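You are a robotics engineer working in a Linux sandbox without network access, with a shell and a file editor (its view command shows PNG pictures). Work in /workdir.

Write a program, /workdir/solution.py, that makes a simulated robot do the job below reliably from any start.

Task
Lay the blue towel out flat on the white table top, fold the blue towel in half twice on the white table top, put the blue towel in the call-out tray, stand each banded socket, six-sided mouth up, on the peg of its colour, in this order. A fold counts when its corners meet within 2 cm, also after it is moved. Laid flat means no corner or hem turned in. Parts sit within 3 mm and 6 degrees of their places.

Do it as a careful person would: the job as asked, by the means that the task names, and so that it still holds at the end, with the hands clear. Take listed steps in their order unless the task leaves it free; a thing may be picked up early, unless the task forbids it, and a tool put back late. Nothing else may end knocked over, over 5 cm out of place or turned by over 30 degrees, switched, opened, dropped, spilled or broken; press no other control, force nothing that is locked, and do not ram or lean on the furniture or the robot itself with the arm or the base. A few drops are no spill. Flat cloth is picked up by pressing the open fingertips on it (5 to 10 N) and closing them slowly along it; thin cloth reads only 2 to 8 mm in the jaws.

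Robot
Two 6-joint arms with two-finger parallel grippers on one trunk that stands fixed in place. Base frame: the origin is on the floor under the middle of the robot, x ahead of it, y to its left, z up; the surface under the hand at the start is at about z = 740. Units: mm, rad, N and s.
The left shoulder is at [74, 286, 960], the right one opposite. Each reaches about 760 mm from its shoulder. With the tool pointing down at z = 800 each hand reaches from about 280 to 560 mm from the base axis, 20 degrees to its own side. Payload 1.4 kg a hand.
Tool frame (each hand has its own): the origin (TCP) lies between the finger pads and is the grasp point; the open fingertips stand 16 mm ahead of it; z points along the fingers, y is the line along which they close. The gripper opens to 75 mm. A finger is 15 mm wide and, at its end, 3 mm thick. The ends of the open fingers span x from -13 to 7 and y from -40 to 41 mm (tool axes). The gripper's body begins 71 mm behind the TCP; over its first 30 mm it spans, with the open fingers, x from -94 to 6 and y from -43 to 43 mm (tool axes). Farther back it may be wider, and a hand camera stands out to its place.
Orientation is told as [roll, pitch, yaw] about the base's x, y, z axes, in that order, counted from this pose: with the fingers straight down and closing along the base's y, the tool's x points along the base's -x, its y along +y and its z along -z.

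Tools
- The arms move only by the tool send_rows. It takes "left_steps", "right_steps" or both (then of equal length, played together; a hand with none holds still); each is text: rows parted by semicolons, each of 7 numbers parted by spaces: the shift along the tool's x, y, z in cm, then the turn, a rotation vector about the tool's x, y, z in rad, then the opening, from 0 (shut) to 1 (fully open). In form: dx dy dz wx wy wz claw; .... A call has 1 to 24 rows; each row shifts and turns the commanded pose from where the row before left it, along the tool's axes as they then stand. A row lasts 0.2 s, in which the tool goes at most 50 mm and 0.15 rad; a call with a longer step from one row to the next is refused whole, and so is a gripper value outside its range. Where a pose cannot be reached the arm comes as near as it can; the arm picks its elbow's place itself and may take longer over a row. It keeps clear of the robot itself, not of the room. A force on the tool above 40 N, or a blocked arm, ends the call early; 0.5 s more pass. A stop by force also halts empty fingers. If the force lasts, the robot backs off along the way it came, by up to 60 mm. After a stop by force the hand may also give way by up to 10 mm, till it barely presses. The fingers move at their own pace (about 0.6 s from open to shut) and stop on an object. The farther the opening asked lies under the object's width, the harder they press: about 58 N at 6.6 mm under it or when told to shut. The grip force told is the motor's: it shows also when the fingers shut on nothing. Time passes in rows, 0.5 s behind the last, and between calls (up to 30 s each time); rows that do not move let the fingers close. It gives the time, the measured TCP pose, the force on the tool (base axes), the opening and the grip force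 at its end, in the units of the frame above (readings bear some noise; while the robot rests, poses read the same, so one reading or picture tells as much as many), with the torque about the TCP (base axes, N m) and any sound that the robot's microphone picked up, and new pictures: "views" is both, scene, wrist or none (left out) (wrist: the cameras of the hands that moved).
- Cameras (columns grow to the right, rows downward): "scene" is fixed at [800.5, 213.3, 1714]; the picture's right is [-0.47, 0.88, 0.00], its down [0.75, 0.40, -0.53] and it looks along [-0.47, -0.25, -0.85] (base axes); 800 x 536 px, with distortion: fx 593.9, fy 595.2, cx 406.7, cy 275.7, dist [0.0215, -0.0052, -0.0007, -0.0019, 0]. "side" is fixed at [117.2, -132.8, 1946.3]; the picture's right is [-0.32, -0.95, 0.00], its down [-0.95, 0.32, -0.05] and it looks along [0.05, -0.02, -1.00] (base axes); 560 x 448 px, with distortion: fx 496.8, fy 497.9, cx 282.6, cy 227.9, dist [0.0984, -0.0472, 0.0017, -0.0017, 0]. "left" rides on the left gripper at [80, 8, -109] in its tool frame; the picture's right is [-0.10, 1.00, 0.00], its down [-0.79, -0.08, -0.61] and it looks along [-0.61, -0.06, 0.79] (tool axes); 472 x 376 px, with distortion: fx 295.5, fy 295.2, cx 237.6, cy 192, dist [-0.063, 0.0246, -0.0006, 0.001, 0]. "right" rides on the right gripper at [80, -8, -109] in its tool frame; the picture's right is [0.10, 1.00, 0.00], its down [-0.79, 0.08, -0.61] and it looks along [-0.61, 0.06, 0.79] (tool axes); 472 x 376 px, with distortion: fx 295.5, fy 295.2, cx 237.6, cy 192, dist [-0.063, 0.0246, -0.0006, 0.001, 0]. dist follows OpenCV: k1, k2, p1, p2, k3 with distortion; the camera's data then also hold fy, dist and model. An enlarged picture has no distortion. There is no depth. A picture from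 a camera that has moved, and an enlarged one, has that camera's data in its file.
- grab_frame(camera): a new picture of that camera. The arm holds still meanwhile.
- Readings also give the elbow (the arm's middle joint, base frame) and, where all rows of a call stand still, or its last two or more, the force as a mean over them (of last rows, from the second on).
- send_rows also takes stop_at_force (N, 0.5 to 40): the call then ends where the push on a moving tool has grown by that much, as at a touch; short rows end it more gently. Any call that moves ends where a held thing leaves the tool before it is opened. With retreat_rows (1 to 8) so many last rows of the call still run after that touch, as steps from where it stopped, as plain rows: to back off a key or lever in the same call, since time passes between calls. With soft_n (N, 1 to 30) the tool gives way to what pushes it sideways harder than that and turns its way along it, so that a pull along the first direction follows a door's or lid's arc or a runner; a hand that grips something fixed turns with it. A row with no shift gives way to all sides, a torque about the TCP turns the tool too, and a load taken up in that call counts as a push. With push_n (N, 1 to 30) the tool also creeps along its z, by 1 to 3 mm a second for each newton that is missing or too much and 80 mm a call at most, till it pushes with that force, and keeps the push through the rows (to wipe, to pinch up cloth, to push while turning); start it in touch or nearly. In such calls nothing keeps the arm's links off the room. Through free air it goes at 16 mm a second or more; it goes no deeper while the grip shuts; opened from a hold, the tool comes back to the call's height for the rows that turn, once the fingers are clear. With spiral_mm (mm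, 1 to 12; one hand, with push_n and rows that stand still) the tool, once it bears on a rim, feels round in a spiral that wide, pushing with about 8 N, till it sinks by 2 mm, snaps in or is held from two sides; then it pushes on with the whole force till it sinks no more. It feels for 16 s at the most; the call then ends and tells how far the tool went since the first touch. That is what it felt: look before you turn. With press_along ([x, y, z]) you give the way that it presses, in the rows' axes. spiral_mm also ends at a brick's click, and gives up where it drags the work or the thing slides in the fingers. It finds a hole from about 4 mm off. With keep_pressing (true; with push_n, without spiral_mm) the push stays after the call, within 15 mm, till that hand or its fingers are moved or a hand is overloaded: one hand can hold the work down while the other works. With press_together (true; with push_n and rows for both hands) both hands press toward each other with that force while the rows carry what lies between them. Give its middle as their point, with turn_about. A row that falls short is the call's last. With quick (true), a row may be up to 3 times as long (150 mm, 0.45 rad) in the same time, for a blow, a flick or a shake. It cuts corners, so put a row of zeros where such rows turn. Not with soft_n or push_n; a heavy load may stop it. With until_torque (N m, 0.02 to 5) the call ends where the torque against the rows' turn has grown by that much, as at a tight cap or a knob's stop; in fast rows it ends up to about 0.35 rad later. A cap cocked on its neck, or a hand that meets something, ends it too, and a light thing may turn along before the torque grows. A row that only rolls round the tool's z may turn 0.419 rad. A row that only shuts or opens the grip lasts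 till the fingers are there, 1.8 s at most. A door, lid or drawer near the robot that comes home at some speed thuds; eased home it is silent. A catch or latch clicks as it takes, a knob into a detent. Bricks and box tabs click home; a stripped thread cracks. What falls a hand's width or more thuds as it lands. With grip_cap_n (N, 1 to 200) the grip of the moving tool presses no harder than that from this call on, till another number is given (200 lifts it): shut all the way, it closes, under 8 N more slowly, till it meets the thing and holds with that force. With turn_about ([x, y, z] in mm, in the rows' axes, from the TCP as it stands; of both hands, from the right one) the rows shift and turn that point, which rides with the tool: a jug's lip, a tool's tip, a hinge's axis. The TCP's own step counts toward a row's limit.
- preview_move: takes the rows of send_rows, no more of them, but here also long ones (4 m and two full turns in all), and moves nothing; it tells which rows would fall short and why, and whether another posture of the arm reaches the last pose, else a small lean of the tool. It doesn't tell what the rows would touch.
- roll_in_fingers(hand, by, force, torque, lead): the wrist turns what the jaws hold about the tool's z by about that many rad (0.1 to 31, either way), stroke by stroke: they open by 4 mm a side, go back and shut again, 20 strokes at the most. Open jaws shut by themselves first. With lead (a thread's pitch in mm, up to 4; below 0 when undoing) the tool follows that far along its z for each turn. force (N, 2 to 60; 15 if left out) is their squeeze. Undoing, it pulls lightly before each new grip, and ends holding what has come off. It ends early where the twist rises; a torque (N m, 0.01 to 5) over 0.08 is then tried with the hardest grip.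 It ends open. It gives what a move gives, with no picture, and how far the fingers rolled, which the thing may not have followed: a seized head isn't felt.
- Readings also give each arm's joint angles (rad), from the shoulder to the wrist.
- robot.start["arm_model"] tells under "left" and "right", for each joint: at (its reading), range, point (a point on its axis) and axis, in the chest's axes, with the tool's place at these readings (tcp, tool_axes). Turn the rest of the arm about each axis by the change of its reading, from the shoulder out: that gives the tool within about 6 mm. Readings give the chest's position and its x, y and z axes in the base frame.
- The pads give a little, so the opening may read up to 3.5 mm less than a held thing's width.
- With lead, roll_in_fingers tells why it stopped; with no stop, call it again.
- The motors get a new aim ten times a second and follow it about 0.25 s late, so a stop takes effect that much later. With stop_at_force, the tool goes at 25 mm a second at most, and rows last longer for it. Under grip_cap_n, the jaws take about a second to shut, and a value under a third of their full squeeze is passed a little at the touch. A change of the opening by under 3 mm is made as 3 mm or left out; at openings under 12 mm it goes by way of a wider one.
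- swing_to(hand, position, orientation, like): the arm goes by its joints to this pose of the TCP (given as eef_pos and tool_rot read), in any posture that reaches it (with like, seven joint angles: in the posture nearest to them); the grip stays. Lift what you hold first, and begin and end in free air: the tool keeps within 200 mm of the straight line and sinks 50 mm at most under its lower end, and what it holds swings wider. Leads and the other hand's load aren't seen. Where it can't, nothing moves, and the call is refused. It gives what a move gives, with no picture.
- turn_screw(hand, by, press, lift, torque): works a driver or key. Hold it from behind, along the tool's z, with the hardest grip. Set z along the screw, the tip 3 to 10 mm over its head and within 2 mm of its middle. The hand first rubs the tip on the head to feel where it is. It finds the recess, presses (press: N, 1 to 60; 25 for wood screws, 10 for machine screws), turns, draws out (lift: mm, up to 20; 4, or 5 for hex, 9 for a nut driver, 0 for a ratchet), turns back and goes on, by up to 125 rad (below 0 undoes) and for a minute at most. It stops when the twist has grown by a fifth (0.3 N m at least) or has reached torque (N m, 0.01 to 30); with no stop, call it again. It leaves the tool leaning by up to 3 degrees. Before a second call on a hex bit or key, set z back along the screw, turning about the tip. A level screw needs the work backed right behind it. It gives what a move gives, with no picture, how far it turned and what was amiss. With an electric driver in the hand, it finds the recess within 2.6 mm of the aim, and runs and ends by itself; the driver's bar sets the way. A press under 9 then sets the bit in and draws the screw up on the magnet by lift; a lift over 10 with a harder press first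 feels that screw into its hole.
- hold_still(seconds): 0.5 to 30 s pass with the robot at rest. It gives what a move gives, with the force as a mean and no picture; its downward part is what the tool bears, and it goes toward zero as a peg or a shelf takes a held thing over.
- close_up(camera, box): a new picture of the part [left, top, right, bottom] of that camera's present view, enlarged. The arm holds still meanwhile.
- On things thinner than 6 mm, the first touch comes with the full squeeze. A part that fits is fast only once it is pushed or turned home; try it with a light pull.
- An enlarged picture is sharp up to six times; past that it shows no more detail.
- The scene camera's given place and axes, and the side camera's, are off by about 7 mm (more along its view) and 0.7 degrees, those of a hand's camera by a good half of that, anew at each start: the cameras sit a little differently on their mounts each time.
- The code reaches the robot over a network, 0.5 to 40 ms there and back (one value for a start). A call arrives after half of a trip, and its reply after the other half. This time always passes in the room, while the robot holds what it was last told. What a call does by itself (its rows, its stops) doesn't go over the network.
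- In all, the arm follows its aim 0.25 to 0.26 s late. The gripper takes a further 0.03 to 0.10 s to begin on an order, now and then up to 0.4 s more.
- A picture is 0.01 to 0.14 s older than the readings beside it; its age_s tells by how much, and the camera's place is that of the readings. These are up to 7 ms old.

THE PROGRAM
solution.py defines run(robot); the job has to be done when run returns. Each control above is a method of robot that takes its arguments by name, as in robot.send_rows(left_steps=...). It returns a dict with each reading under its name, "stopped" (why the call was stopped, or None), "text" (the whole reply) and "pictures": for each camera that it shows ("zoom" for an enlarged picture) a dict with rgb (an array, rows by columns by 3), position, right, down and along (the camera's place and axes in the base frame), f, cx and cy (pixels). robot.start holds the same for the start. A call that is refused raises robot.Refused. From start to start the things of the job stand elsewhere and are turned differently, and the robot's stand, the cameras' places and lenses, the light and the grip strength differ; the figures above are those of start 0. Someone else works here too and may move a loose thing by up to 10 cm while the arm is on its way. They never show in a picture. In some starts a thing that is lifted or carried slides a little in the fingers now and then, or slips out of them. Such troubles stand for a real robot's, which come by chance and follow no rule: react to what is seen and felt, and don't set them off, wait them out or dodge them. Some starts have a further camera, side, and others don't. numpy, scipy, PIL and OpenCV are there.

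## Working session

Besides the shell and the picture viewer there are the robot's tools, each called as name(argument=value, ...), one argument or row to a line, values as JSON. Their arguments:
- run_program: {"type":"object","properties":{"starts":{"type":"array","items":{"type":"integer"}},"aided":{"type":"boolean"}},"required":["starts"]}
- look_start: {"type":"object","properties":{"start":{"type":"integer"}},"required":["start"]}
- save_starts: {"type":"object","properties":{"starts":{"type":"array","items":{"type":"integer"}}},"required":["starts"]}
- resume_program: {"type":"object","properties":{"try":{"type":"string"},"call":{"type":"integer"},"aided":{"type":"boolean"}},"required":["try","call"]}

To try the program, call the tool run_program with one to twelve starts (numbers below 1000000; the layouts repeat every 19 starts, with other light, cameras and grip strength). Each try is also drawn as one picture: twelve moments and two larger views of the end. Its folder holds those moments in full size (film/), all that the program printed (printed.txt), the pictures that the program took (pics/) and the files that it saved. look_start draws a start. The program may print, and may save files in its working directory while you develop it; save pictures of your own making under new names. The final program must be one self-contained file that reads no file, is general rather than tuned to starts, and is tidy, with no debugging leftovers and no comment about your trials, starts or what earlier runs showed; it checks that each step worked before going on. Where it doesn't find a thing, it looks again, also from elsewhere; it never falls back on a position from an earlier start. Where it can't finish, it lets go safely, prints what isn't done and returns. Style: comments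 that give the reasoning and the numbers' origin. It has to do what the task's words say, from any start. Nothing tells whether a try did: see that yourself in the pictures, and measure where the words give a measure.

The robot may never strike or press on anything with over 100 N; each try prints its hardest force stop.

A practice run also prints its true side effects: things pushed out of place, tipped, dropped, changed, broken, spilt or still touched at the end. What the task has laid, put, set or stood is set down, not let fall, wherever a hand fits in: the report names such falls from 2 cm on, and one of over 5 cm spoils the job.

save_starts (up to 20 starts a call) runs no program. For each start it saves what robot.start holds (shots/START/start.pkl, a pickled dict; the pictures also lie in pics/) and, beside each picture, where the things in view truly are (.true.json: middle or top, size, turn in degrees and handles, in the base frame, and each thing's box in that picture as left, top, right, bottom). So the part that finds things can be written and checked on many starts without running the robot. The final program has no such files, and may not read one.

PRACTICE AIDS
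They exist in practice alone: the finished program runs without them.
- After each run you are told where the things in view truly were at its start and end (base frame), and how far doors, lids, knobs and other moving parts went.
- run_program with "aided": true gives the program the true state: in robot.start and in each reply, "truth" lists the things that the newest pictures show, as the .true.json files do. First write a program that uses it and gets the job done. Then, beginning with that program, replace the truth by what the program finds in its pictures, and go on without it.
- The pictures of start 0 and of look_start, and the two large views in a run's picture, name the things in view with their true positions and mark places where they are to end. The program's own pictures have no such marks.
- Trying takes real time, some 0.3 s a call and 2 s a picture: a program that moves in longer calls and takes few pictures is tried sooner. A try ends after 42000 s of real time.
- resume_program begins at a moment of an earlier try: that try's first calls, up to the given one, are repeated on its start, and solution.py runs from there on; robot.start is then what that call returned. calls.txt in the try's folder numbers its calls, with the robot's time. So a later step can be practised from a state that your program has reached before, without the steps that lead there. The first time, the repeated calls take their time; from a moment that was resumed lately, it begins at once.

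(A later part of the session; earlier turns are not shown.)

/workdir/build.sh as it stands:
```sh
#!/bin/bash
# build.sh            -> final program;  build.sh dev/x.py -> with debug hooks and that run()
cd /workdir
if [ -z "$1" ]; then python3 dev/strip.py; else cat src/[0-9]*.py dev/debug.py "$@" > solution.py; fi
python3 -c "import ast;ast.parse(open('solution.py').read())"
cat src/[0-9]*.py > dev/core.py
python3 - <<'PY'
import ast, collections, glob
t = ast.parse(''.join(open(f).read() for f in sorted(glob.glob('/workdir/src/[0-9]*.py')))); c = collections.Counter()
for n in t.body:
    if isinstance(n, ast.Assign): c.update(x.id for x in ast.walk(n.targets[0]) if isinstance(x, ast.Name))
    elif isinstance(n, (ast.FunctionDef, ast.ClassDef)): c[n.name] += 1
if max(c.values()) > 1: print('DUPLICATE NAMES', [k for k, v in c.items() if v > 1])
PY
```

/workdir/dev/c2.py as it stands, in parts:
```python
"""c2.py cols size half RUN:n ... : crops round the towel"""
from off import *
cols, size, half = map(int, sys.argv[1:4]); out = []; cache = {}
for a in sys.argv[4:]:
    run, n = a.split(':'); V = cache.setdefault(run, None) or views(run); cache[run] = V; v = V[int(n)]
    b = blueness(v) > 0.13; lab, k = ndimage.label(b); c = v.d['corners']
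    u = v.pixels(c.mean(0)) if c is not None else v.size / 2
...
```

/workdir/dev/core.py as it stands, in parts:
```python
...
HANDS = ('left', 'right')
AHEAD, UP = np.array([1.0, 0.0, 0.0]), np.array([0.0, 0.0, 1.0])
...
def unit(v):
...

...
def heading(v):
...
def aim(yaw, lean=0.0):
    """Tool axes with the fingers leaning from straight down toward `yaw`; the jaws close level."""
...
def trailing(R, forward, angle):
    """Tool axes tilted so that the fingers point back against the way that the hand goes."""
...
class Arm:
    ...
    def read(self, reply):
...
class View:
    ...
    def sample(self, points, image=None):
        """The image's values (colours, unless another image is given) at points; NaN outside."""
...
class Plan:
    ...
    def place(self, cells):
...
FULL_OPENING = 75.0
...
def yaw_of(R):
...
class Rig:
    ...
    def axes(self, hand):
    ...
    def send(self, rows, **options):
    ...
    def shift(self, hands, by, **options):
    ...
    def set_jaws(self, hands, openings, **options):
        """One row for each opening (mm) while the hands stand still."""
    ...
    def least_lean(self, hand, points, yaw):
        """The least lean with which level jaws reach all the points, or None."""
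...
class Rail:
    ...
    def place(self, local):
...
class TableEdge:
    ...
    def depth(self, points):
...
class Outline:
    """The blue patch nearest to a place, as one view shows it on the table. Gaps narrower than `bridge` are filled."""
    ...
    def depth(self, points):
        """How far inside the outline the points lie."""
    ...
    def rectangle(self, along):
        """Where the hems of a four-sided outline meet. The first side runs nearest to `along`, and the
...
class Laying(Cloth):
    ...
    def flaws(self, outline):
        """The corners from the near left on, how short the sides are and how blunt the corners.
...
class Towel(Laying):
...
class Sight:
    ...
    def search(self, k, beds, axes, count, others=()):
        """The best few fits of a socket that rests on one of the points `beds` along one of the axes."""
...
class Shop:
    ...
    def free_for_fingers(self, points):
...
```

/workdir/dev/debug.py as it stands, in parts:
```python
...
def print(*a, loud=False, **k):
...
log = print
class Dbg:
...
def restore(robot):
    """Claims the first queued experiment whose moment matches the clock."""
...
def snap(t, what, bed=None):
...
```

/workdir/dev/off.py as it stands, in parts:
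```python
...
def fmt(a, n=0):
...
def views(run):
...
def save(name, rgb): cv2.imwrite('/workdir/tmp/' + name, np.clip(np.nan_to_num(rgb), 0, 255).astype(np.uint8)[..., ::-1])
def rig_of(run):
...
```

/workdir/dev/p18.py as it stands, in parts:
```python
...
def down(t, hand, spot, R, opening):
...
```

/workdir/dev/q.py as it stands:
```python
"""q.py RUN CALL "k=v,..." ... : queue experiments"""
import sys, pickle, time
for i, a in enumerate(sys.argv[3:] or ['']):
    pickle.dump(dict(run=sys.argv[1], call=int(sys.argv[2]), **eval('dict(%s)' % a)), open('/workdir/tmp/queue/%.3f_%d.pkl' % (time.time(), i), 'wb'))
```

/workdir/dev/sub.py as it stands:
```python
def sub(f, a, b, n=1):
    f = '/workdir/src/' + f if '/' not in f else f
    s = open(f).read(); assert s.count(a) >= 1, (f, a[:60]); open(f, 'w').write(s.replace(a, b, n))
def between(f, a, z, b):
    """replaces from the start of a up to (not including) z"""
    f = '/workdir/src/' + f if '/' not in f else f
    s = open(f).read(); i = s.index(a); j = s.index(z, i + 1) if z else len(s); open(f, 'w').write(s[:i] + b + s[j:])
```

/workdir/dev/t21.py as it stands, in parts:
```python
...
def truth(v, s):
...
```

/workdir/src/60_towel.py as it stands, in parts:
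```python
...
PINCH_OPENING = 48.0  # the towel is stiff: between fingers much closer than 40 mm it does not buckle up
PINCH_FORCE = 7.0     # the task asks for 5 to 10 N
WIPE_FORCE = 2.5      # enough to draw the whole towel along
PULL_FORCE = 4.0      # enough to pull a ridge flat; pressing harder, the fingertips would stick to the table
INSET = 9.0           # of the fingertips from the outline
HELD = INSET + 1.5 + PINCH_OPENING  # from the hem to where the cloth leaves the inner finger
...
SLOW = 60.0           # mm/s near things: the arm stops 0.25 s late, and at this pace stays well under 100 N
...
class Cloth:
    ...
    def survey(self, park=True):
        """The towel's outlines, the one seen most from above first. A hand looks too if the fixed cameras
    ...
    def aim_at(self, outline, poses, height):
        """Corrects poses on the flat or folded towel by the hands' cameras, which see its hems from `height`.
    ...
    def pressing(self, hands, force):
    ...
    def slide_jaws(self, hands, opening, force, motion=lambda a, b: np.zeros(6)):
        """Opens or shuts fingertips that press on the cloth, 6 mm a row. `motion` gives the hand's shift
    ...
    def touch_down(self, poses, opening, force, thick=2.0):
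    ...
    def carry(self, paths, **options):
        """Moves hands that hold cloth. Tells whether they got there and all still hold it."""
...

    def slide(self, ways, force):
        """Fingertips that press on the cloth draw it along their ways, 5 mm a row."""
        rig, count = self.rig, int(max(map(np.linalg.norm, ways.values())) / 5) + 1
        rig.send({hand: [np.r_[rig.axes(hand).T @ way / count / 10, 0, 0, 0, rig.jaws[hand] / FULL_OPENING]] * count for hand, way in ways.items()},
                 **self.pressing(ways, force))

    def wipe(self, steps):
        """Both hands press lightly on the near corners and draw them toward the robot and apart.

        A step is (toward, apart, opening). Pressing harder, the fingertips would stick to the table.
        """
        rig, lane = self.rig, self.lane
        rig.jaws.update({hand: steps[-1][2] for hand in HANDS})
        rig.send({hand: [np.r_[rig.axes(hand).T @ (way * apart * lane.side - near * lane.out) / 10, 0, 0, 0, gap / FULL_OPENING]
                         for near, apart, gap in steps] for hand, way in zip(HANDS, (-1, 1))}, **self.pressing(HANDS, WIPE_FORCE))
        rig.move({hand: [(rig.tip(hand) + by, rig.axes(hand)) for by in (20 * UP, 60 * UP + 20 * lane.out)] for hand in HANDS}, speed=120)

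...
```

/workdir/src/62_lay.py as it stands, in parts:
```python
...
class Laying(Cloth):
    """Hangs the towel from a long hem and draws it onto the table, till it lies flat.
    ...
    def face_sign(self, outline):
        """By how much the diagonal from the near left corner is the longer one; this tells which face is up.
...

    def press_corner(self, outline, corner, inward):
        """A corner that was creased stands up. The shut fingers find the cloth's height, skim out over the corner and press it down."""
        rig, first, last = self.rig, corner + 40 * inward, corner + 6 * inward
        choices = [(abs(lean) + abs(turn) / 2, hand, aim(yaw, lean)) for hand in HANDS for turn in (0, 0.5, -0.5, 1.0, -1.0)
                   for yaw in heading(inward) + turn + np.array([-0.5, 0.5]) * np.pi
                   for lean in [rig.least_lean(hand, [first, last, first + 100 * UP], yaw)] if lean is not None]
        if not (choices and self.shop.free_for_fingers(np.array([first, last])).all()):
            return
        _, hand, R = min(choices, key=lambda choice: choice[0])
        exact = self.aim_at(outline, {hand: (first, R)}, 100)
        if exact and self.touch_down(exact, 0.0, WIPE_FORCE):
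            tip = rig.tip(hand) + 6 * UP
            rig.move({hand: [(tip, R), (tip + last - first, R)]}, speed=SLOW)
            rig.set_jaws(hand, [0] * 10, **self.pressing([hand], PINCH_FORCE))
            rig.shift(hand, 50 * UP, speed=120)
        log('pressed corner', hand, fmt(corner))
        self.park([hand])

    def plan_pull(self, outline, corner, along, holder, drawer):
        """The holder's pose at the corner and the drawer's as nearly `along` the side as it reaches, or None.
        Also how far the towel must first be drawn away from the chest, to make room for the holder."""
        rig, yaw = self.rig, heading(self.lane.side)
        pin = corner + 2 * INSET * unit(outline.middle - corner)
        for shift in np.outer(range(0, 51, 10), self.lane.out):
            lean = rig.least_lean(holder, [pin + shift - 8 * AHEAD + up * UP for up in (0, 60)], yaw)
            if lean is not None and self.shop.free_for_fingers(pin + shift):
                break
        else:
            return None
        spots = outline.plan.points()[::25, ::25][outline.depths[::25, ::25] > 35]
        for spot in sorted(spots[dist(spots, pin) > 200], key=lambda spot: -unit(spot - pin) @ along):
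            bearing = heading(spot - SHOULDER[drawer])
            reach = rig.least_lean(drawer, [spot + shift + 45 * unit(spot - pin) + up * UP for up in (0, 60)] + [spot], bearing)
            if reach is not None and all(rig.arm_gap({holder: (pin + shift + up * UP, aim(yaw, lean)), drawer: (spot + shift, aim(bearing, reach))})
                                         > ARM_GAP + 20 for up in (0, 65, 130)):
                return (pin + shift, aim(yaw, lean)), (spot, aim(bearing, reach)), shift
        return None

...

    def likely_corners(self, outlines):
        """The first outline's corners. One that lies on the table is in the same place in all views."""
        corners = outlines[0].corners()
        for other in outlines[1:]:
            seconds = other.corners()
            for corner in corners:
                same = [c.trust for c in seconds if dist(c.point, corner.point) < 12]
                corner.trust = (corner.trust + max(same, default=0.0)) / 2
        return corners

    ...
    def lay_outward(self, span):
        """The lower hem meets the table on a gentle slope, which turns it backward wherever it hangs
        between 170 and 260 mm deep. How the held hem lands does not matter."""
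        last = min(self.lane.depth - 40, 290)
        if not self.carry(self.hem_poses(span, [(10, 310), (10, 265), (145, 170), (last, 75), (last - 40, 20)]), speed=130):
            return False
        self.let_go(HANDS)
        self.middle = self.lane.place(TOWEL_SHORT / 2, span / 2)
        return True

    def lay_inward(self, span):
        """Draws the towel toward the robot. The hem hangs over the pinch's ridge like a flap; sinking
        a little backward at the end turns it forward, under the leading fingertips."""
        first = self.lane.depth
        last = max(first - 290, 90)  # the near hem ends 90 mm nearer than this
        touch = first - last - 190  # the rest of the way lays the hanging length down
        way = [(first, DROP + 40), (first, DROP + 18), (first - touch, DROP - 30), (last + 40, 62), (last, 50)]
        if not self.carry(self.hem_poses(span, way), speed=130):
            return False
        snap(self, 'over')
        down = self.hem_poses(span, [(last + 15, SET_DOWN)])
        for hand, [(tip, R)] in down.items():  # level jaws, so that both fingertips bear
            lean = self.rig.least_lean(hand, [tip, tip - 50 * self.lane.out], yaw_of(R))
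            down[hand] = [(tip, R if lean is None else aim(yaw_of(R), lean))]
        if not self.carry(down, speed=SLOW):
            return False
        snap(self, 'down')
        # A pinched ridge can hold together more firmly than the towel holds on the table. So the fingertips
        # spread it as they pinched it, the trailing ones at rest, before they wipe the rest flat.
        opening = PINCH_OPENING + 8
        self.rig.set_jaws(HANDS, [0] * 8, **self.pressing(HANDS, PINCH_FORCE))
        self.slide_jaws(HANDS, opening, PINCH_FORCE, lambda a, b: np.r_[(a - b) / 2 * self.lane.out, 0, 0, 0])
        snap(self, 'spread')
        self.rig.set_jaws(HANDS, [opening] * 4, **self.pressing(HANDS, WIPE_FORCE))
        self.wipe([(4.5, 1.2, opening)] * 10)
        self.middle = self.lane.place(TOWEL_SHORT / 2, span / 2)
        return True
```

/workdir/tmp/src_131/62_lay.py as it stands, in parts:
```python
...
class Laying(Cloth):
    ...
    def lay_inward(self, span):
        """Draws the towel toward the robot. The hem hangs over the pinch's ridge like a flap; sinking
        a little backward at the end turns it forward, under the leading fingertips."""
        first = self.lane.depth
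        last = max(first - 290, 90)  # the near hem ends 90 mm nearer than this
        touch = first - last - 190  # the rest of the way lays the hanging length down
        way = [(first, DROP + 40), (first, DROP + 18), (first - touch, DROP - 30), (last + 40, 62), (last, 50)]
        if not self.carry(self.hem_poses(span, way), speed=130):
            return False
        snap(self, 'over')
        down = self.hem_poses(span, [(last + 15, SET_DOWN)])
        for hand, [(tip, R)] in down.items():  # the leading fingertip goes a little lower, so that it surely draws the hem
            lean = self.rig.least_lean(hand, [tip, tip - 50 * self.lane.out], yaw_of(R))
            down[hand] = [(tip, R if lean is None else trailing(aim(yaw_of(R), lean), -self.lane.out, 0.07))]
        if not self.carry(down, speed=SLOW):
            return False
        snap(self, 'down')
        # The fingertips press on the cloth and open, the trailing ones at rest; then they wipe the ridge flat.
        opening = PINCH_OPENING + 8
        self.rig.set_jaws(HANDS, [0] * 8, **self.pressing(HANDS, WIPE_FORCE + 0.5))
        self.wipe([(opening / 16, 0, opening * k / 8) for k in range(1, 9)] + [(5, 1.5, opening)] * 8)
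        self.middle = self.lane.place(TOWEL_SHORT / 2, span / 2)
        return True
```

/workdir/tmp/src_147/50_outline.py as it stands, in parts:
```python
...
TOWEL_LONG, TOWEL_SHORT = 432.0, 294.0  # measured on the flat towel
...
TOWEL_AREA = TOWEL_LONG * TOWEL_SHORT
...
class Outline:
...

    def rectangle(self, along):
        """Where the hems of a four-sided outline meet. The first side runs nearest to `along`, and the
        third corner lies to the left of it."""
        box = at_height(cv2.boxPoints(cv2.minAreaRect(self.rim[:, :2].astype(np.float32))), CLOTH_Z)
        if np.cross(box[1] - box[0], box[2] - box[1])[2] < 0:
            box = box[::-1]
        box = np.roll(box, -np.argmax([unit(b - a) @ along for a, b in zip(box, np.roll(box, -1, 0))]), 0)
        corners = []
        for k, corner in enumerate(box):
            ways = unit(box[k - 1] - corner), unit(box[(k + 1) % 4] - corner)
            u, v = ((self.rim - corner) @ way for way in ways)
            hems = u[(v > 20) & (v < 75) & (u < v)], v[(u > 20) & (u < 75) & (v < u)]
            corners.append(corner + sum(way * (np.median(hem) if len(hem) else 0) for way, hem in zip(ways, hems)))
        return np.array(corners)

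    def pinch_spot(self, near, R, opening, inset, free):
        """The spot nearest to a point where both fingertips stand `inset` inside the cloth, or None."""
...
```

```bash
cd /workdir/dev; cat > s9.py <<'EOF'
"""outward lays by a whole hem: lower corners while hanging (out, drop), and how far they end behind the outline's ends"""
import sys, glob, re, pickle, numpy as np
for run in sys.argv[1:]:
  for d in sorted(glob.glob('/workdir/runs/%s_start*' % run)):
    L = open(d + '/log.txt').read().split('\n'); lane = pickle.load(open(d + '/state.pkl', 'rb'))['lane']; tips = {}; cur = None; out = []; air = ''
    for i, l in enumerate(L):
        if l.startswith('  #'):
            for h, p in re.findall(r'([lr]) (\[[-\d,]+\]) F', l): tips[h] = np.array(eval(p), float)
        m = re.search(r'towel (\[\[\S+\]\])', l)
        if m: c = np.array(eval(m.group(1)), float)
        if l.startswith('lowest'): air = 'A'; cur = None
        if l.startswith('LAY'):
            cur = None
            if l.split()[1] == 'outward' and l.split()[2][0].isdigit() and abs(float(l.split()[2]) - 394) < 30:
                low = sorted(np.argsort(c[:, 2])[:2], key=lambda j: c[j] @ lane['side'])
                cur = [air] + ['%.0f/%.0f' % ((c[j] - tips[h]) @ lane['out'], tips[h][2] - c[j, 2]) for j, h in zip(low, 'lr')]
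            air = ''
        if l.startswith('near hem') and cur:
            e = np.array(eval(l.split()[2]), float); t = [(c[j] - e[k]) @ lane['out'] for k, j in enumerate(low)]
            out.append('%s%s>%.0f,%s>%.0f%s' % (cur[0], cur[1], t[0], cur[2], t[1], '*' if max(t) > 10 else '')); cur = None
    print(d[-11:].replace('_start', '/'), '  '.join(out))
EOF
python3 s9.py 124 131 147
```

```text
124/19 7/231>1,29/235>-1  23/225>-1,24/234>-1  45/236>-1,24/228>0
124/20 A-12/140>2,12/224>-1  34/229>-1,37/237>-1
124/25 A13/239>1,-8/237>1  43/233>4,15/234>1
124/27 A-40/172>13,-18/227>1*  28/225>0,24/235>-0
124/29 A-29/179>-0,8/233>-4  11/233>-2,23/235>-3
124/30 A-13/188>19,14/235>-1*  A-7/273>-0,-13/230>4  10/223>1,13/232>2
124/32 A-2/169>2,5/234>-1  27/189>0,29/236>-1
124/33 0/247>0,21/233>2
124/34 
124/35 A10/271>-2,1/240>-5  42/225>0,18/191>-2  50/235>-1,25/238>-3  A-3/247>-1,5/235>-1  28/225>-2,11/218>-1  19/231>-2,20/240>-1  A-11/189>17,7/212>-2*
124/36 A3/116>1,-8/234>-2
124/37 A-12/167>73,35/238>16*  A-0/251>0,23/220>-1  24/219>5,51/237>-3  13/213>1,34/240>1  25/210>3,47/238>-1  38/215>17,61/234>17*  -6/175>6,33/200>-0  21/220>17,51/233>15*  A-30/177>5,-8/220>-1  62/206>18,42/236>17*  -10/169>9,39/217>-3  A-20/233>8,82/213>43*  5/192>-3,11/217>-0
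131/40 A1/242>-2,-18/232>-2  14/232>-1,21/238>1  40/232>1,22/237>1  38/232>0,46/235>-1  35/233>0,17/237>2
131/42 A-24/212>10,33/229>9*  13/235>2,38/224>19*  33/208>4,19/212>6  17/234>-4,36/224>24*  3/211>1,30/184>10*  48/231>0,33/227>-1  10/227>-0,30/229>8
131/47 
131/50 
131/57 A-15/187>-0,-19/191>2  35/231>0,35/233>15*  A-26/242>-2,-3/237>-1  26/211>0,34/233>-0
131/60 A-7/151>63,8/237>-1*
131/66 A32/263>0,15/235>19*  12/201>15,10/208>-4*  -6/218>-1,24/220>2
131/71 A-1/156>2,-22/239>1  1/232>3,-2/238>1
131/72 A-26/212>10,4/237>-1*  11/239>-1,11/238>-1
131/81 A12/183>5,13/234>45*
131/83 A48/153>18,-24/232>-6*  9/220>-1,19/234>4  30/194>17,1/222>33*  25/208>14,17/196>18*  A-19/160>17,-14/239>-2*  4/105>-24,34/212>2
131/89 A30/188>-1,-0/226>-1  36/218>-2,20/236>14*  0/213>-3,13/197>16*  1/252>16,8/218>16*  11/211>-2,42/152>-0  22/238>15,5/239>15*
147/38 55/226>1,17/228>-3
147/40 A34/168>3,6/238>-1  31/234>-2,31/237>0  A-20/243>3,3/239>-1
147/41 A6/248>-2,-11/239>-2  3/229>-1,16/236>-3  2/243>-1,-2/239>-2  A32/113>2,1/234>-3  A-7/192>62,-8/231>-2*
147/43 A-13/192>17,-8/215>-1*  64/214>0,28/229>-4  36/157>18,29/238>7*  -1/251>0,12/220>16*  26/221>18,16/235>-1*
147/44 A11/103>4,-10/233>1  A-1/217>1,12/234>-0
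147/47 A25/245>3,-21/230>6  19/226>-1,11/236>1  -6/213>-1,5/241>6
147/48 21/233>-2,-3/222>-3
147/49 A-30/162>0,16/232>-2  38/234>18,14/234>16*  13/219>-1,28/132>-0  A27/150>19,11/216>-0*  30/213>1,37/222>6
147/50 A24/81>22,-3/237>-0*  A-11/144>30,-33/232>3*  9/191>-12,27/233>17*  14/221>1,3/220>2  13/222>5,27/230>19*
147/57 A-17/175>1,4/236>-2  32/230>0,28/237>-0  25/214>17,50/214>18*  35/220>17,29/215>15*  33/228>17,34/201>20*  32/221>0,43/213>18*  A-34/223>-8,20/231>-0
147/83 -25/215>-1,-2/232>2  A5/167>1,11/238>5  -3/208>0,20/239>16*
147/89 A-43/205>0,18/237>-3  4/232>17,-5/232>15*  3/220>-0,9/223>18*  21/215>-2,18/153>1  A-29/209>-3,-6/239>-0  -15/133>1,4/217>-5
```

```bash
cd /workdir/dev; cat > t71.py <<'EOF'
from off import *
cases = '131_start57:188 131_start83:361 131_start83:445 147_start41:226 147_start41:455 147_start41:474 147_start41:542 147_start43:268 147_start43:287 147_start49:166 147_start50:394 147_start57:254 147_start57:288 147_start57:307 147_start57:678 147_start89:525 147_start38:361 147_start41:505 131_start57:684 131_start83:666'.split()
cache = {}; ims = []
for a in cases:
    run, n = a.split(':'); n = int(n)
    if run not in cache: cache = {run: (views(run), rig_of(run))}
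    V, (rig, shop, s) = cache[run]; t = Towel(shop); lane = t.lane
    O = [Outline(V[k], lane.place(150, 216), 440, shop.rail.covers) for k in (n, n - 1)]; box, short_by, blunt = t.flaws(O[0]); side = short_by.argmax()
    first, second = ((0, 1), (1, 2), (3, 2), (0, 3))[side]; rows = []; total = 0
    for o in O:
        b = o.rectangle(lane.side); way = unit(b[second] - b[first]); inward = np.cross(UP, way); inward *= np.sign(inward @ (o.middle - b[first]))
        along = np.arange(0, 280.0); pts = b[first] + along[None, :, None] * way + np.arange(-10.0, 50)[:, None, None] * inward
        rows.append(np.nan_to_num(o.view.sample(pts)))
        p = pts[22:50]; light = np.log(10 + np.nan_to_num(o.view.sample(p))).mean(-1)
        slope = np.abs(ndimage.gaussian_filter(light, (2, 2), order=(0, 1))) * (o.depth(p) > 7)
        total = total + ndimage.gaussian_filter1d(slope.mean(0), 9, mode='constant')
    im = cv2.resize(np.vstack(rows), None, fx=1.5, fy=1.5)
    cv2.polylines(im, [np.int32(np.c_[along * 1.5, 178 - total * 2500])], False, (255, 0, 0)); x = int(total.argmax() * 1.5)
    for k in (-30, 30): cv2.line(im, (x + k, 0), (x + k, 180), (255, 255, 0))
    cv2.putText(im, '%s s%d %.0f %.3f' % (a[-6:], side, short_by.max(), total.max()), (200, 12), 0, .45, (255, 0, 0), 1); ims.append(im)
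save('a.png', np.vstack([np.hstack(ims[k:k + 4]) for k in range(0, 20, 4)]))
EOF
python3 t71.py
```

```text
(no output)
```

View /workdir/tmp/a.png

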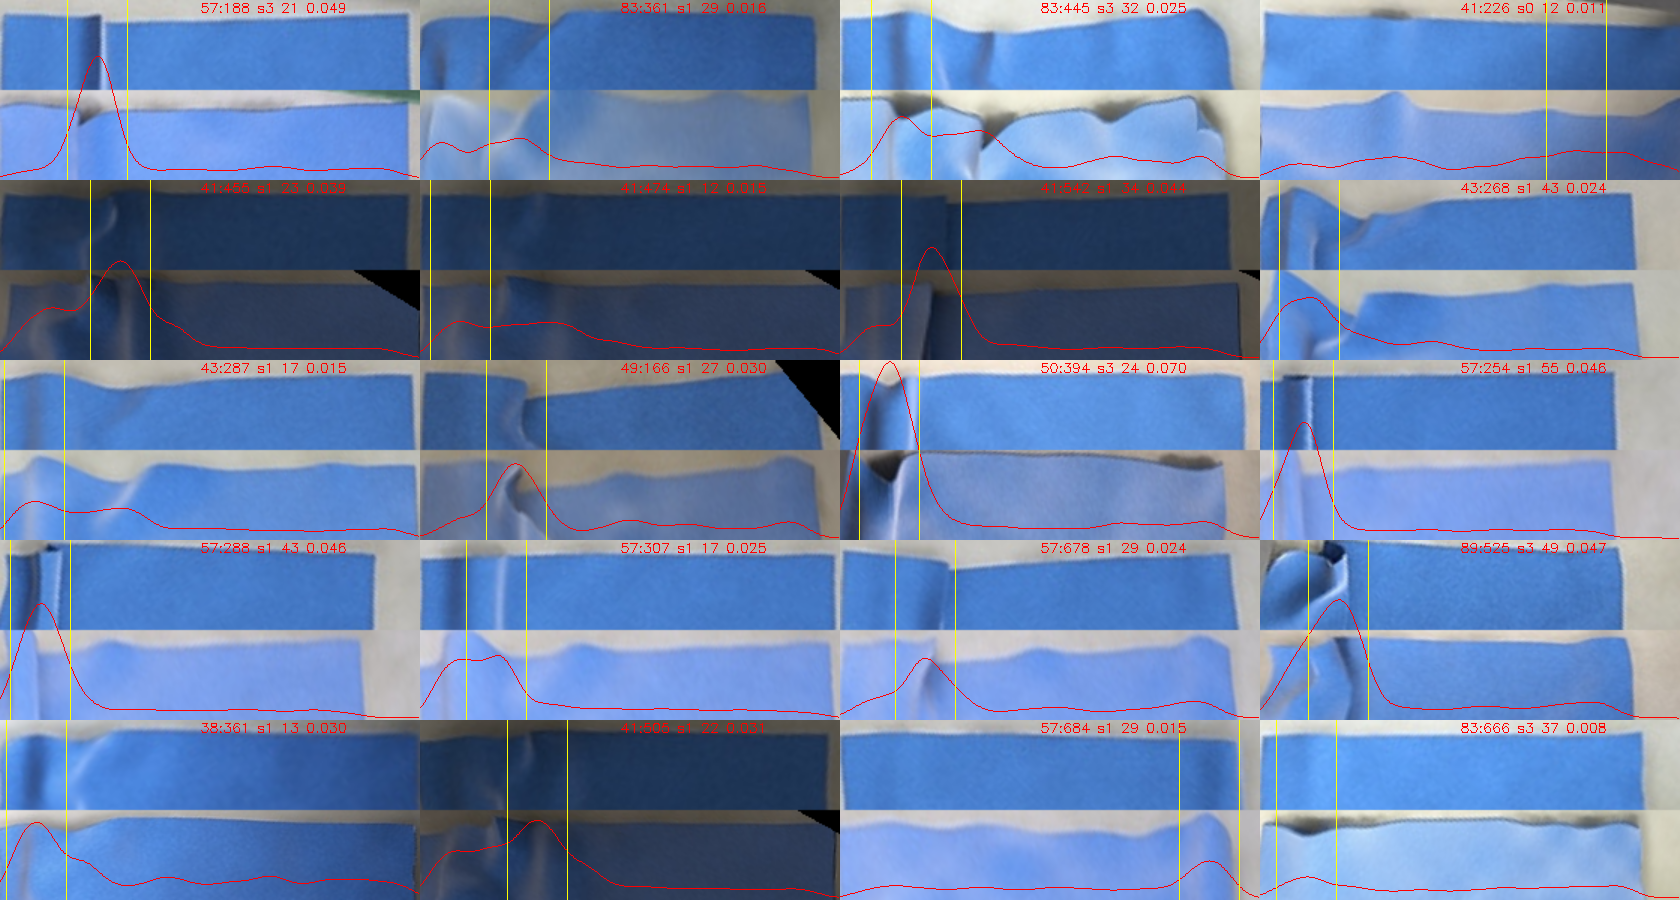

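```bash
cd /workdir/dev; python3 - <<'EOF'
from sub import *
between('62_lay.py', '    def plan_pull(', '    def likely_corners(', '''    def spread_ridge(self, outlines, near, far, slack):
        """A pinch can leave a ridge that is stiffer than the towel's hold on the table, so that no wiping opens it.
        The fingertips stand on either side of it, between two corners, and part; the far one stays at rest."""
        outline, opening = outlines[0], np.clip(FULL_OPENING - slack - 8, 40, 55)
        boxes = [other.rectangle(self.lane.side) for other in outlines]
        roughness = sum(other.roughness(box[near], unit(box[far] - box[near])) for other, box in zip(outlines, boxes))
        way = unit(boxes[0][far] - boxes[0][near])
        ridge = boxes[0][near] + roughness.argmax() * way
        spot = outline.pinch_spot(ridge, aim(heading(way) + np.pi / 2), opening, 4, lambda points: np.ones(len(points), bool))
        grip = self.stroking_hand([spot, spot - (FULL_OPENING - opening) / 2 * way], [heading(way)])
        log('SPREAD', near, '%.0f at %d' % (slack, roughness.argmax()), fmt(spot), grip and grip[0])
        if grip is None:
            return self.draw_out(outline)
        exact = self.aim_at(outline, {grip[0]: (spot, grip[1])}, 100)
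        if exact and self.touch_down(exact, opening, PINCH_FORCE):
            snap(self, 'astride')
            self.slide_jaws(list(exact), FULL_OPENING, PINCH_FORCE, lambda a, b: np.r_[(a - b) / 2 * way, 0, 0, 0])
            snap(self, 'spread')
            self.rig.shift(grip[0], 50 * UP, speed=120)

    def draw_out(self, outline):
        """Draws the open towel away from the chest by its far hem, as far as the lane allows."""
        lane = self.lane
        spot = outline.middle + 100 * lane.out
        way = lane.out * min(lane.depth - ((outline.rim - lane.origin) @ lane.out).max() + 5, 70)
        grip = self.stroking_hand([spot, spot + way], heading(lane.side) + np.arange(-1, 1.1, 0.5))
        exact = grip and self.aim_at(outline, {grip[0]: (spot, grip[1])}, 120)
        log('DRAW OUT', fmt(way), grip and grip[0], bool(exact))
        if exact and self.touch_down(exact, 0.0, WIPE_FORCE):
            step = np.r_[self.rig.axes(grip[0]).T @ way / 12 / 10, 0, 0, 0, 0]
            self.rig.send({grip[0]: [step] * 12}, **self.pressing(exact, WIPE_FORCE))
            self.rig.shift(grip[0], 50 * UP, speed=120)

''')
between('62_lay.py', '    def press_corner(', '        if exact and self.touch_down(exact, 0.0, WIPE_FORCE):\n            tip', '''    def stroking_hand(self, points, headings):
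        """The hand and the axes that follow the points on the table most uprightly, with the jaws closing along
        one of the headings, best the middle one. None if there are none."""
        choices = [(abs(lean) + abs(closing - np.median(headings)) / 2, hand, aim(yaw, lean)) for hand in HANDS for closing in headings
                   for yaw in (closing - np.pi / 2, closing + np.pi / 2)
                   for lean in [self.rig.least_lean(hand, [*points, points[0] + 100 * UP], yaw)] if lean is not None]
        return min(choices, key=lambda choice: choice[0])[1:] if choices and self.shop.free_for_fingers(np.array(points)).all() else None

    def press_corner(self, outline, corner, inward):
        """A corner that was creased stands up. The shut fingers find the cloth's height, skim out over the corner and press it down."""
        rig, first, last = self.rig, corner + 40 * inward, corner + 6 * inward
        grip = self.stroking_hand([first, last], heading(inward) + np.arange(-1, 1.1, 0.5))
        if grip is None:
            return
        hand, R = grip
        exact = self.aim_at(outline, {hand: (first, R)}, 100)
''')
between('60_towel.py', '    def slide(self, ways', '    def wipe(self', '')
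sub('60_towel.py', 'PULL_FORCE = 4.0      # enough to pull a ridge flat; pressing harder, the fingertips would stick to the table\n', '')
sub('50_outline.py', '''    def rectangle(self, along):''', '''    def roughness(self, corner, way):
        """How fast the brightness changes just inside a short hem, for each millimetre from its corner. It peaks on a ridge."""
        inward = np.cross(UP, way) * np.sign(np.cross(UP, way) @ (self.middle - corner))
        points = corner + np.arange(TOWEL_SHORT)[:, None] * way + np.arange(12, 40)[:, None, None] * inward
        slope = ndimage.gaussian_filter(np.log(10 + np.nan_to_num(self.view.sample(points))).mean(-1), 2, order=(0, 1))
        return ndimage.gaussian_filter1d((np.abs(slope) * (self.depth(points) > 7)).mean(0), 13, mode='constant')

    def rectangle(self, along):''')
between('62_lay.py', '        for hand, [(tip, R)] in down.items():', '        self.middle = self.lane.place(TOWEL_SHORT / 2, span / 2)\n        return True\n' , '''        for hand, [(tip, R)] in down.items():  # the leading fingertip goes a little lower, so that it surely draws the hem
            lean = self.rig.least_lean(hand, [tip, tip - 50 * self.lane.out], yaw_of(R))
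            down[hand] = [(tip, R if lean is None else trailing(aim(yaw_of(R), lean), -self.lane.out, 0.07))]
        if not self.carry(down, speed=SLOW):
            return False
        snap(self, 'down')
        # The fingertips press on the cloth and open, the trailing ones at rest; then they wipe the ridge flat.
        opening = PINCH_OPENING + 8
        self.rig.set_jaws(HANDS, [0] * 8, **self.pressing(HANDS, WIPE_FORCE + 0.5))
        self.wipe([(opening / 16, 0, opening * k / 8) for k in range(1, 9)] + [(5, 1.5, opening)] * 8)
''')
EOF
tail -28 ../src/62_lay.py
cat > p52.py <<'EOF'
def tell(t, what):
    O = t.survey(); o = O[0]; box, short_by, blunt = t.flaws(o)
    print(what, Dbg.n, 't%.0f' % t.rig.reply['clock'], 'area %.3f' % (o.area / TOWEL_AREA), fmt(short_by), fmt(blunt), 'diag %.0f' % t.face_sign(o), 'top', Dbg.truth['blue towel']['top_z'], Dbg.truth['blue towel']['lies_open'], loud=True)
    return O, box, short_by
@guarded
def run(robot):
    rig, shop, q = restore(robot); t = Towel(shop); t.middle = t.lane.place(150, 216)
    for k in range(q.get('n', 3)):
        O, box, short_by = tell(t, 'before')
        if short_by[1::2].max() < 8: return
        t.spread_ridge(O, *((1, 2) if short_by[1] > short_by[3] else (0, 3)), short_by[1::2].max())
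    tell(t, 'after')
EOF
cd ..; ./build.sh dev/p52.py; cd dev; cat > t70.py <<'EOF'
from off import *
import subprocess, time, core
cache = {}; core.log = lambda *a, **k: print(*a, end=' ')
Laying.aim_at = lambda self, o, p, h: print('lean %.2f' % np.arccos(-list(p.values())[0][1][2, 2]), end=' ')
last = None
for l in subprocess.check_output(['python3', 's7.py', '131', '147'], text=True).split('\n')[:-1]:
    run, n = l.split()[0].split(':')
    if l.split()[1] != 'i': continue
    if run not in cache: cache = {run: (views(run), rig_of(run))}
    V, (rig, shop, s) = cache[run]; t = Towel(shop); lane = t.lane
    O = [Outline(V[k], lane.place(150, 216), 440, shop.rail.covers) for k in (int(n), int(n) - 1)]; box, short_by, blunt = t.flaws(O[0])
    if short_by[1::2].max() < 10: continue
    print(run[:3], run[-2:], n, end=' '); t.spread_ridge(O, *((1, 2) if short_by[1] > short_by[3] else (0, 3)), short_by[1::2].max()); print()
EOF
python3 t70.py; for x in 147_start49:164 147_start57:286 147_start50:392 131_start57:186 147_start43:266; do sed -n "${x#*:}p" ../runs/${x%:*}/calls.txt | cut -c1-60; done
```

```text
            return False
        self.let_go(HANDS)
        self.middle = self.lane.place(TOWEL_SHORT / 2, span / 2)
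        return True

    def lay_inward(self, span):
        """Draws the towel toward the robot. The hem hangs over the pinch's ridge like a flap; sinking
        a little backward at the end turns it forward, under the leading fingertips."""
        first = self.lane.depth
        last = max(first - 290, 90)  # the near hem ends 90 mm nearer than this
        touch = first - last - 190  # the rest of the way lays the hanging length down
        way = [(first, DROP + 40), (first, DROP + 18), (first - touch, DROP - 30), (last + 40, 62), (last, 50)]
        if not self.carry(self.hem_poses(span, way), speed=130):
            return False
        snap(self, 'over')
        down = self.hem_poses(span, [(last + 15, SET_DOWN)])
        for hand, [(tip, R)] in down.items():  # the leading fingertip goes a little lower, so that it surely draws the hem
            lean = self.rig.least_lean(hand, [tip, tip - 50 * self.lane.out], yaw_of(R))
            down[hand] = [(tip, R if lean is None else trailing(aim(yaw_of(R), lean), -self.lane.out, 0.07))]
        if not self.carry(down, speed=SLOW):
            return False
        snap(self, 'down')
        # The fingertips press on the cloth and open, the trailing ones at rest; then they wipe the ridge flat.
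        opening = PINCH_OPENING + 8
        self.rig.set_jaws(HANDS, [0] * 8, **self.pressing(HANDS, WIPE_FORCE + 0.5))
        self.wipe([(opening / 16, 0, opening * k / 8) for k in range(1, 9)] + [(5, 1.5, opening)] * 8)
        self.middle = self.lane.place(TOWEL_SHORT / 2, span / 2)
        return True
131 57 188 SPREAD 0 21 at 64 [284,-143,742] right lean 0.00 
131 57 684 SPREAD 1 29 at 245 [494,-514,742] right lean 0.00 
131 83 343 SPREAD 1 34 at 20 [154,-568,742] right lean 0.00 
131 83 445 SPREAD 0 32 at 43 [216,-171,742] None lean 0.00 DRAW OUT [70,-7,0] right False 
131 83 666 SPREAD 0 37 at 32 [231,-171,742] None lean 0.00 DRAW OUT [70,-7,0] right False 
147 38 361 SPREAD 1 13 at 25 [246,-556,742] right lean 0.00 
147 41 455 SPREAD 1 23 at 79 [223,-602,742] right lean 0.00 
147 41 505 SPREAD 1 22 at 77 [216,-595,742] right lean 0.00 
147 41 542 SPREAD 1 34 at 62 [208,-594,742] right lean 0.00 
147 43 268 SPREAD 1 43 at 30 [184,-652,742] right lean 0.00 
147 49 166 SPREAD 1 27 at 64 [298,-409,742] right lean 0.00 
147 49 618 SPREAD 1 31 at 64 [301,-393,742] right lean 0.00 
147 50 394 SPREAD 0 24 at 32 [229,4,742] None lean 0.00 DRAW OUT [70,0,0] right False 
147 50 537 SPREAD 1 50 at 14 [193,-387,742] None lean 0.00 DRAW OUT [70,0,0] right False 
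147 57 254 SPREAD 1 55 at 28 [271,-553,742] right lean 0.00 
147 57 288 SPREAD 1 43 at 28 [263,-545,742] right lean 0.00 
147 57 507 SPREAD 1 57 at 26 [254,-553,742] right lean 0.00 
147 57 678 SPREAD 1 29 at 58 [298,-540,742] right lean 0.00 
147 83 608 SPREAD 1 58 at 29 [168,-568,742] right lean 0.00 
147 89 344 SPREAD 1 67 at 26 [204,-627,742] right lean 0.00 
147 89 525 SPREAD 0 49 at 50 [208,-198,742] None lean 0.00 DRAW OUT [70,0,0] right False 
164 339.9 s send_rows
286 540.1 s send_rows
392 832.3 s send_rows
186 349.5 s send_rows
266 537.5 s send_rows
```

```bash
cd /workdir/runs; for d in 13[2-9]_* 14[0-8]_*; do [ -f $d/solution.py ] && echo $d $(stat -c %y $d/state.pkl 2>/dev/null| cut -c12-19) $(stat -c %y $d/calls.txt | cut -c12-19) $(head -1 $d/printed.txt | cut -c1-70); done | grep -v ^147
```

```text
132_start89 12:31:56 00:00:00 EXP {'run': '131_start89', 'call': 371, 'mode': 'old'}
133_start89 12:38:06 00:00:00 EXP {'run': '131_start89', 'call': 371, 'mode': 'strip'}
134_start89 12:39:19 00:00:00 EXP {'run': '131_start89', 'call': 371, 'mode': 'axial'}
135_start89 12:40:20 00:00:00 EXP {'run': '131_start89', 'call': 371, 'mode': 'jerk'}
136_start89 00:00:00 nothing queued
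137_start89 12:49:13 00:00:00 EXP {'run': '131_start89', 'call': 371, 'lift': 1, 'ways': [[(10, 268)
138_start89 13:18:55 00:00:00 EXP {'run': '131_start89', 'call': 222, 'span': 378.6, 'inward': 1, 'w
139_start89 13:23:06 00:00:00 EXP {'run': '131_start89', 'call': 222, 'span': 378.6, 'way': [(120, 2
140_start89 13:24:16 00:00:00 EXP {'run': '131_start89', 'call': 222, 'span': 378.6, 'way': [(10, 24
141_start89 13:26:01 00:00:00 EXP {'run': '131_start89', 'call': 222, 'span': 378.6}
142_start89 13:27:37 00:00:00 EXP {'run': '131_start89', 'call': 222, 'span': 378.6, 'tilt': 0, 'for
143_start89 13:32:13 00:00:00 EXP {'run': '138_start89', 'call': 252, 'span': 378.5, 'over': 1, 'til
144_start89 13:33:28 00:00:00 EXP {'run': '138_start89', 'call': 252, 'span': 378.5, 'over': 1, 'til
145_start47 00:00:00 [390,698,807] [-0.899, 1.25, 0.0, 0.445, 1.297, 1.487, -0.113]
146_start47 13:49:53 00:00:00 EXP {'run': '131_start47', 'call': 195, 'x': 1}
148_start47 clock 0.0
stat: cannot statx '148_start47/calls.txt': No such file or directory
```

```bash
cd /workdir/dev; python3 - <<'EOF'
from sub import *
sub('62_lay.py', '.max() + 5, 70)', '.max() + 5, 55)')
sub('/workdir/dev/p52.py', "if short_by[1::2].max() < 8: return", "if short_by[1::2].max() < 8: t.draw_out(O[0]); break")
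EOF
cd ..; ./build.sh dev/p52.py; cd dev; python3 q.py 147_start49 164 "n=3"
```

```text
(no output)
```

resume_program(
  try="147_start49",
  call=164,
  aided=true,
)

```text
start 49: the program ran to its end; ended at 397 s after 45 calls; force stops 0; side effects: none; picture: runs/150_start49/film.png
truly, at the start (base frame, mm): blue towel middle [380.0, 81.0, 762.0], its own corners [[442.0, 212.0, 750.0], [391.0, 98.0, 741.0], [326.0, -54.0, 742.0], [319.0, 144.0, 741.0]], 26% lying open; white table top top [500.0, -170.0, 740.0], turned 90.0 degrees; call-out tray top [479.0, 380.0, 744.0], turned -90.0 degrees; red banded socket middle [186.0, 226.0, 755.0], turned 98.0 degrees; blue banded socket middle [188.0, 301.0, 755.0], turned -37.0 degrees; green banded socket middle [267.0, 415.0, 755.0], turned -116.0 degrees; yellow banded socket middle [253.0, 507.0, 755.0], turned -16.0 degrees; purple banded socket middle [233.0, 207.0, 755.0], turned -58.0 degrees; orange banded socket middle [184.0, 567.0, 755.0], turned -99.0 degrees; white banded socket middle [208.0, 497.0, 755.0], turned -42.0 degrees; black banded socket middle [271.0, 333.0, 755.0], turned -57.0 degrees; pink banded socket middle [261.0, 458.0, 755.0], turned -102.0 degrees; call-out tray middle [445.0, 380.0, 754.0], turned -90.0 degrees; guide plate middle [276.0, 725.0, 748.0], turned -90.0 degrees
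truly, at the end (base frame, mm): blue towel middle [399.0, -220.0, 741.0], its own corners [[551.0, -4.0, 743.0], [256.0, -6.0, 742.0], [245.0, -430.0, 741.0], [530.0, -437.0, 741.0]], 97% lying open; white table top top [500.0, -170.0, 740.0], turned 90.0 degrees; call-out tray top [479.0, 380.0, 744.0], turned -90.0 degrees; red banded socket middle [186.0, 226.0, 755.0], turned 98.0 degrees; blue banded socket middle [188.0, 301.0, 755.0], turned -37.0 degrees; green banded socket middle [267.0, 415.0, 755.0], turned -116.0 degrees; yellow banded socket middle [253.0, 507.0, 755.0], turned -16.0 degrees; purple banded socket middle [233.0, 207.0, 755.0], turned -58.0 degrees; orange banded socket middle [184.0, 567.0, 755.0], turned -99.0 degrees; white banded socket middle [208.0, 497.0, 755.0], turned -42.0 degrees; black banded socket middle [271.0, 333.0, 755.0], turned -57.0 degrees; pink banded socket middle [261.0, 458.0, 755.0], turned -102.0 degrees
EXP {'run': '147_start49', 'call': 164, 'n': 3}
before 166 t340 area 0.959 [-2,28,-1,2] [1,4,5,1] diag -11 top 762.0 0.96
before 181 t358 area 0.976 [-3,17,-2,2] [1,6,5,2] diag -13 top 756.0 0.96
before 196 t375 area 0.987 [2,5,-1,3] [1,3,3,1] diag -12 top 749.0 0.98
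after 209 t397 area 0.987 [8,9,-4,0] [1,3,5,2] diag -9 top 750.0 0.97
```

```bash
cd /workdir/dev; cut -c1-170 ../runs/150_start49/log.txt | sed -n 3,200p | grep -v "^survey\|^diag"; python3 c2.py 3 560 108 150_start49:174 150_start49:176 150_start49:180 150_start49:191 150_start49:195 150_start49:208
```

```text
     towel [[508,6,743],[213,-5,742],[236,-440,741],[497,-428,741]] 0.96 top 762.0 apart ['295', '523']
before 166 t340 area 0.959 [-2,28,-1,2] [1,4,5,1] diag -11 top 762.0 0.96
SPREAD 1 28 at 60 [272,-423,742] right
  #167 t343 r12 r [272,-424,840] F[-3,2,0] o75.1 g0 
as_seen [-9.728,1.884,-0.0,0.031] 77 0.91
  #170 t345 r2 r [263,-422,783] F[0,-1,2] o40.0 g0 
  #171 t346 r3 r [262,-421,755] F[-1,0,1] o40.0 g0 
  #172 t347 r1 r [262,-422,746] F[-1,0,3] o40.0 g0 
  #173 t349 r8 r [262,-422,739] F[-2,0,10] o40.0 g0 
SNAP astride 174     towel [[508,6,743],[213,-5,742],[236,-440,741],[497,-428,741]] 0.96 top 760.0 apart ['295', '523']
  #175 t351 r9 r [252,-421,740] F[4,-1,9] o74.8 g0 
SNAP spread 176     towel [[508,2,743],[213,-5,742],[220,-439,740],[492,-431,741]] 0.96 top 755.0 apart ['295', '527']
  #177 t353 r3 r [247,-421,787] F[0,0,-2] o74.8 g0 
  #178 t355 r10 r [247,-420,1080] F[2,0,0] o74.8 g0 
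  #179 t358 r10 r [-97,-574,940] F[2,2,-1] o74.8 g0 
     towel [[508,2,743],[213,-5,742],[219,-438,741],[492,-431,741]] 0.96 top 756.0 apart ['295', '526']
before 181 t358 area 0.976 [-3,17,-2,2] [1,6,5,2] diag -13 top 756.0 0.96
SPREAD 1 17 at 58 [275,-417,742] right
  #182 t361 r12 r [277,-417,842] F[-1,0,2] o74.8 g0 
as_seen [-8.473,5.354,-0.004,0.039] 86 0.88
  #185 t363 r2 r [266,-411,784] F[1,-1,0] o49.9 g0 
  #186 t364 r3 r [265,-411,754] F[1,-1,1] o49.9 g0 
  #187 t365 r1 r [265,-413,747] F[0,1,2] o49.9 g0 
  #188 t367 r8 r [266,-413,739] F[0,-1,11] o49.9 g0 
SNAP astride 189     towel [[508,2,743],[213,-5,742],[219,-438,741],[492,-431,741]] 0.96 top 756.0 apart ['295', '526']
  #190 t369 r8 r [259,-411,740] F[3,0,8] o74.8 g0 
SNAP spread 191     towel [[509,-3,743],[214,-3,742],[200,-433,741],[491,-435,741]] 0.98 top 750.0 apart ['295', '529']
  #192 t370 r3 r [255,-411,787] F[2,-2,-3] o74.8 g0 
  #193 t372 r9 r [256,-413,1078] F[1,-2,2] o74.8 g0 
  #194 t375 r11 r [-97,-572,943] F[-2,-1,0] o74.8 g0 
     towel [[509,-3,743],[214,-3,742],[200,-432,741],[491,-435,741]] 0.98 top 749.0 apart ['295', '529']
before 196 t375 area 0.987 [2,5,-1,3] [1,3,3,1] diag -12 top 749.0 0.98
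  #197 t380 r19 r [454,-214,860] F[-5,-1,-1] o74.8 g0 
as_seen [-8.14,-3.338,0.006,-0.004] 30 1.00
DRAW OUT [55,0,0] right True
  #200 t382 r3 r [447,-222,785] F[-1,0,2] o0.0 g38 
  #201 t383 r3 r [447,-222,754] F[-5,-2,2] o0.0 g38 
  #202 t384 r1 r [447,-222,746] F[-6,-2,2] o0.0 g38 
  #203 t386 r8 r [448,-222,738] F[-2,-1,2] o0.0 g39 
  #204 t389 r12 r [498,-222,735] F[-7,-2,4] o0.0 g37 
  #205 t390 r3 r [502,-221,780] F[9,2,-1] o0.0 g38 
  #206 t392 r9 r [502,-221,1079] F[-4,0,-5] o75.1 g0 
  #207 t397 r20 r [-98,-574,943] F[3,5,-2] o75.1 g0 
     towel [[550,-3,743],[255,-3,742],[241,-427,741],[526,-436,741]] 0.97 top 750.0 apart ['295', '525']
after 209 t397 area 0.987 [8,9,-4,0] [1,3,5,2] diag -9 top 750.0 0.97
```

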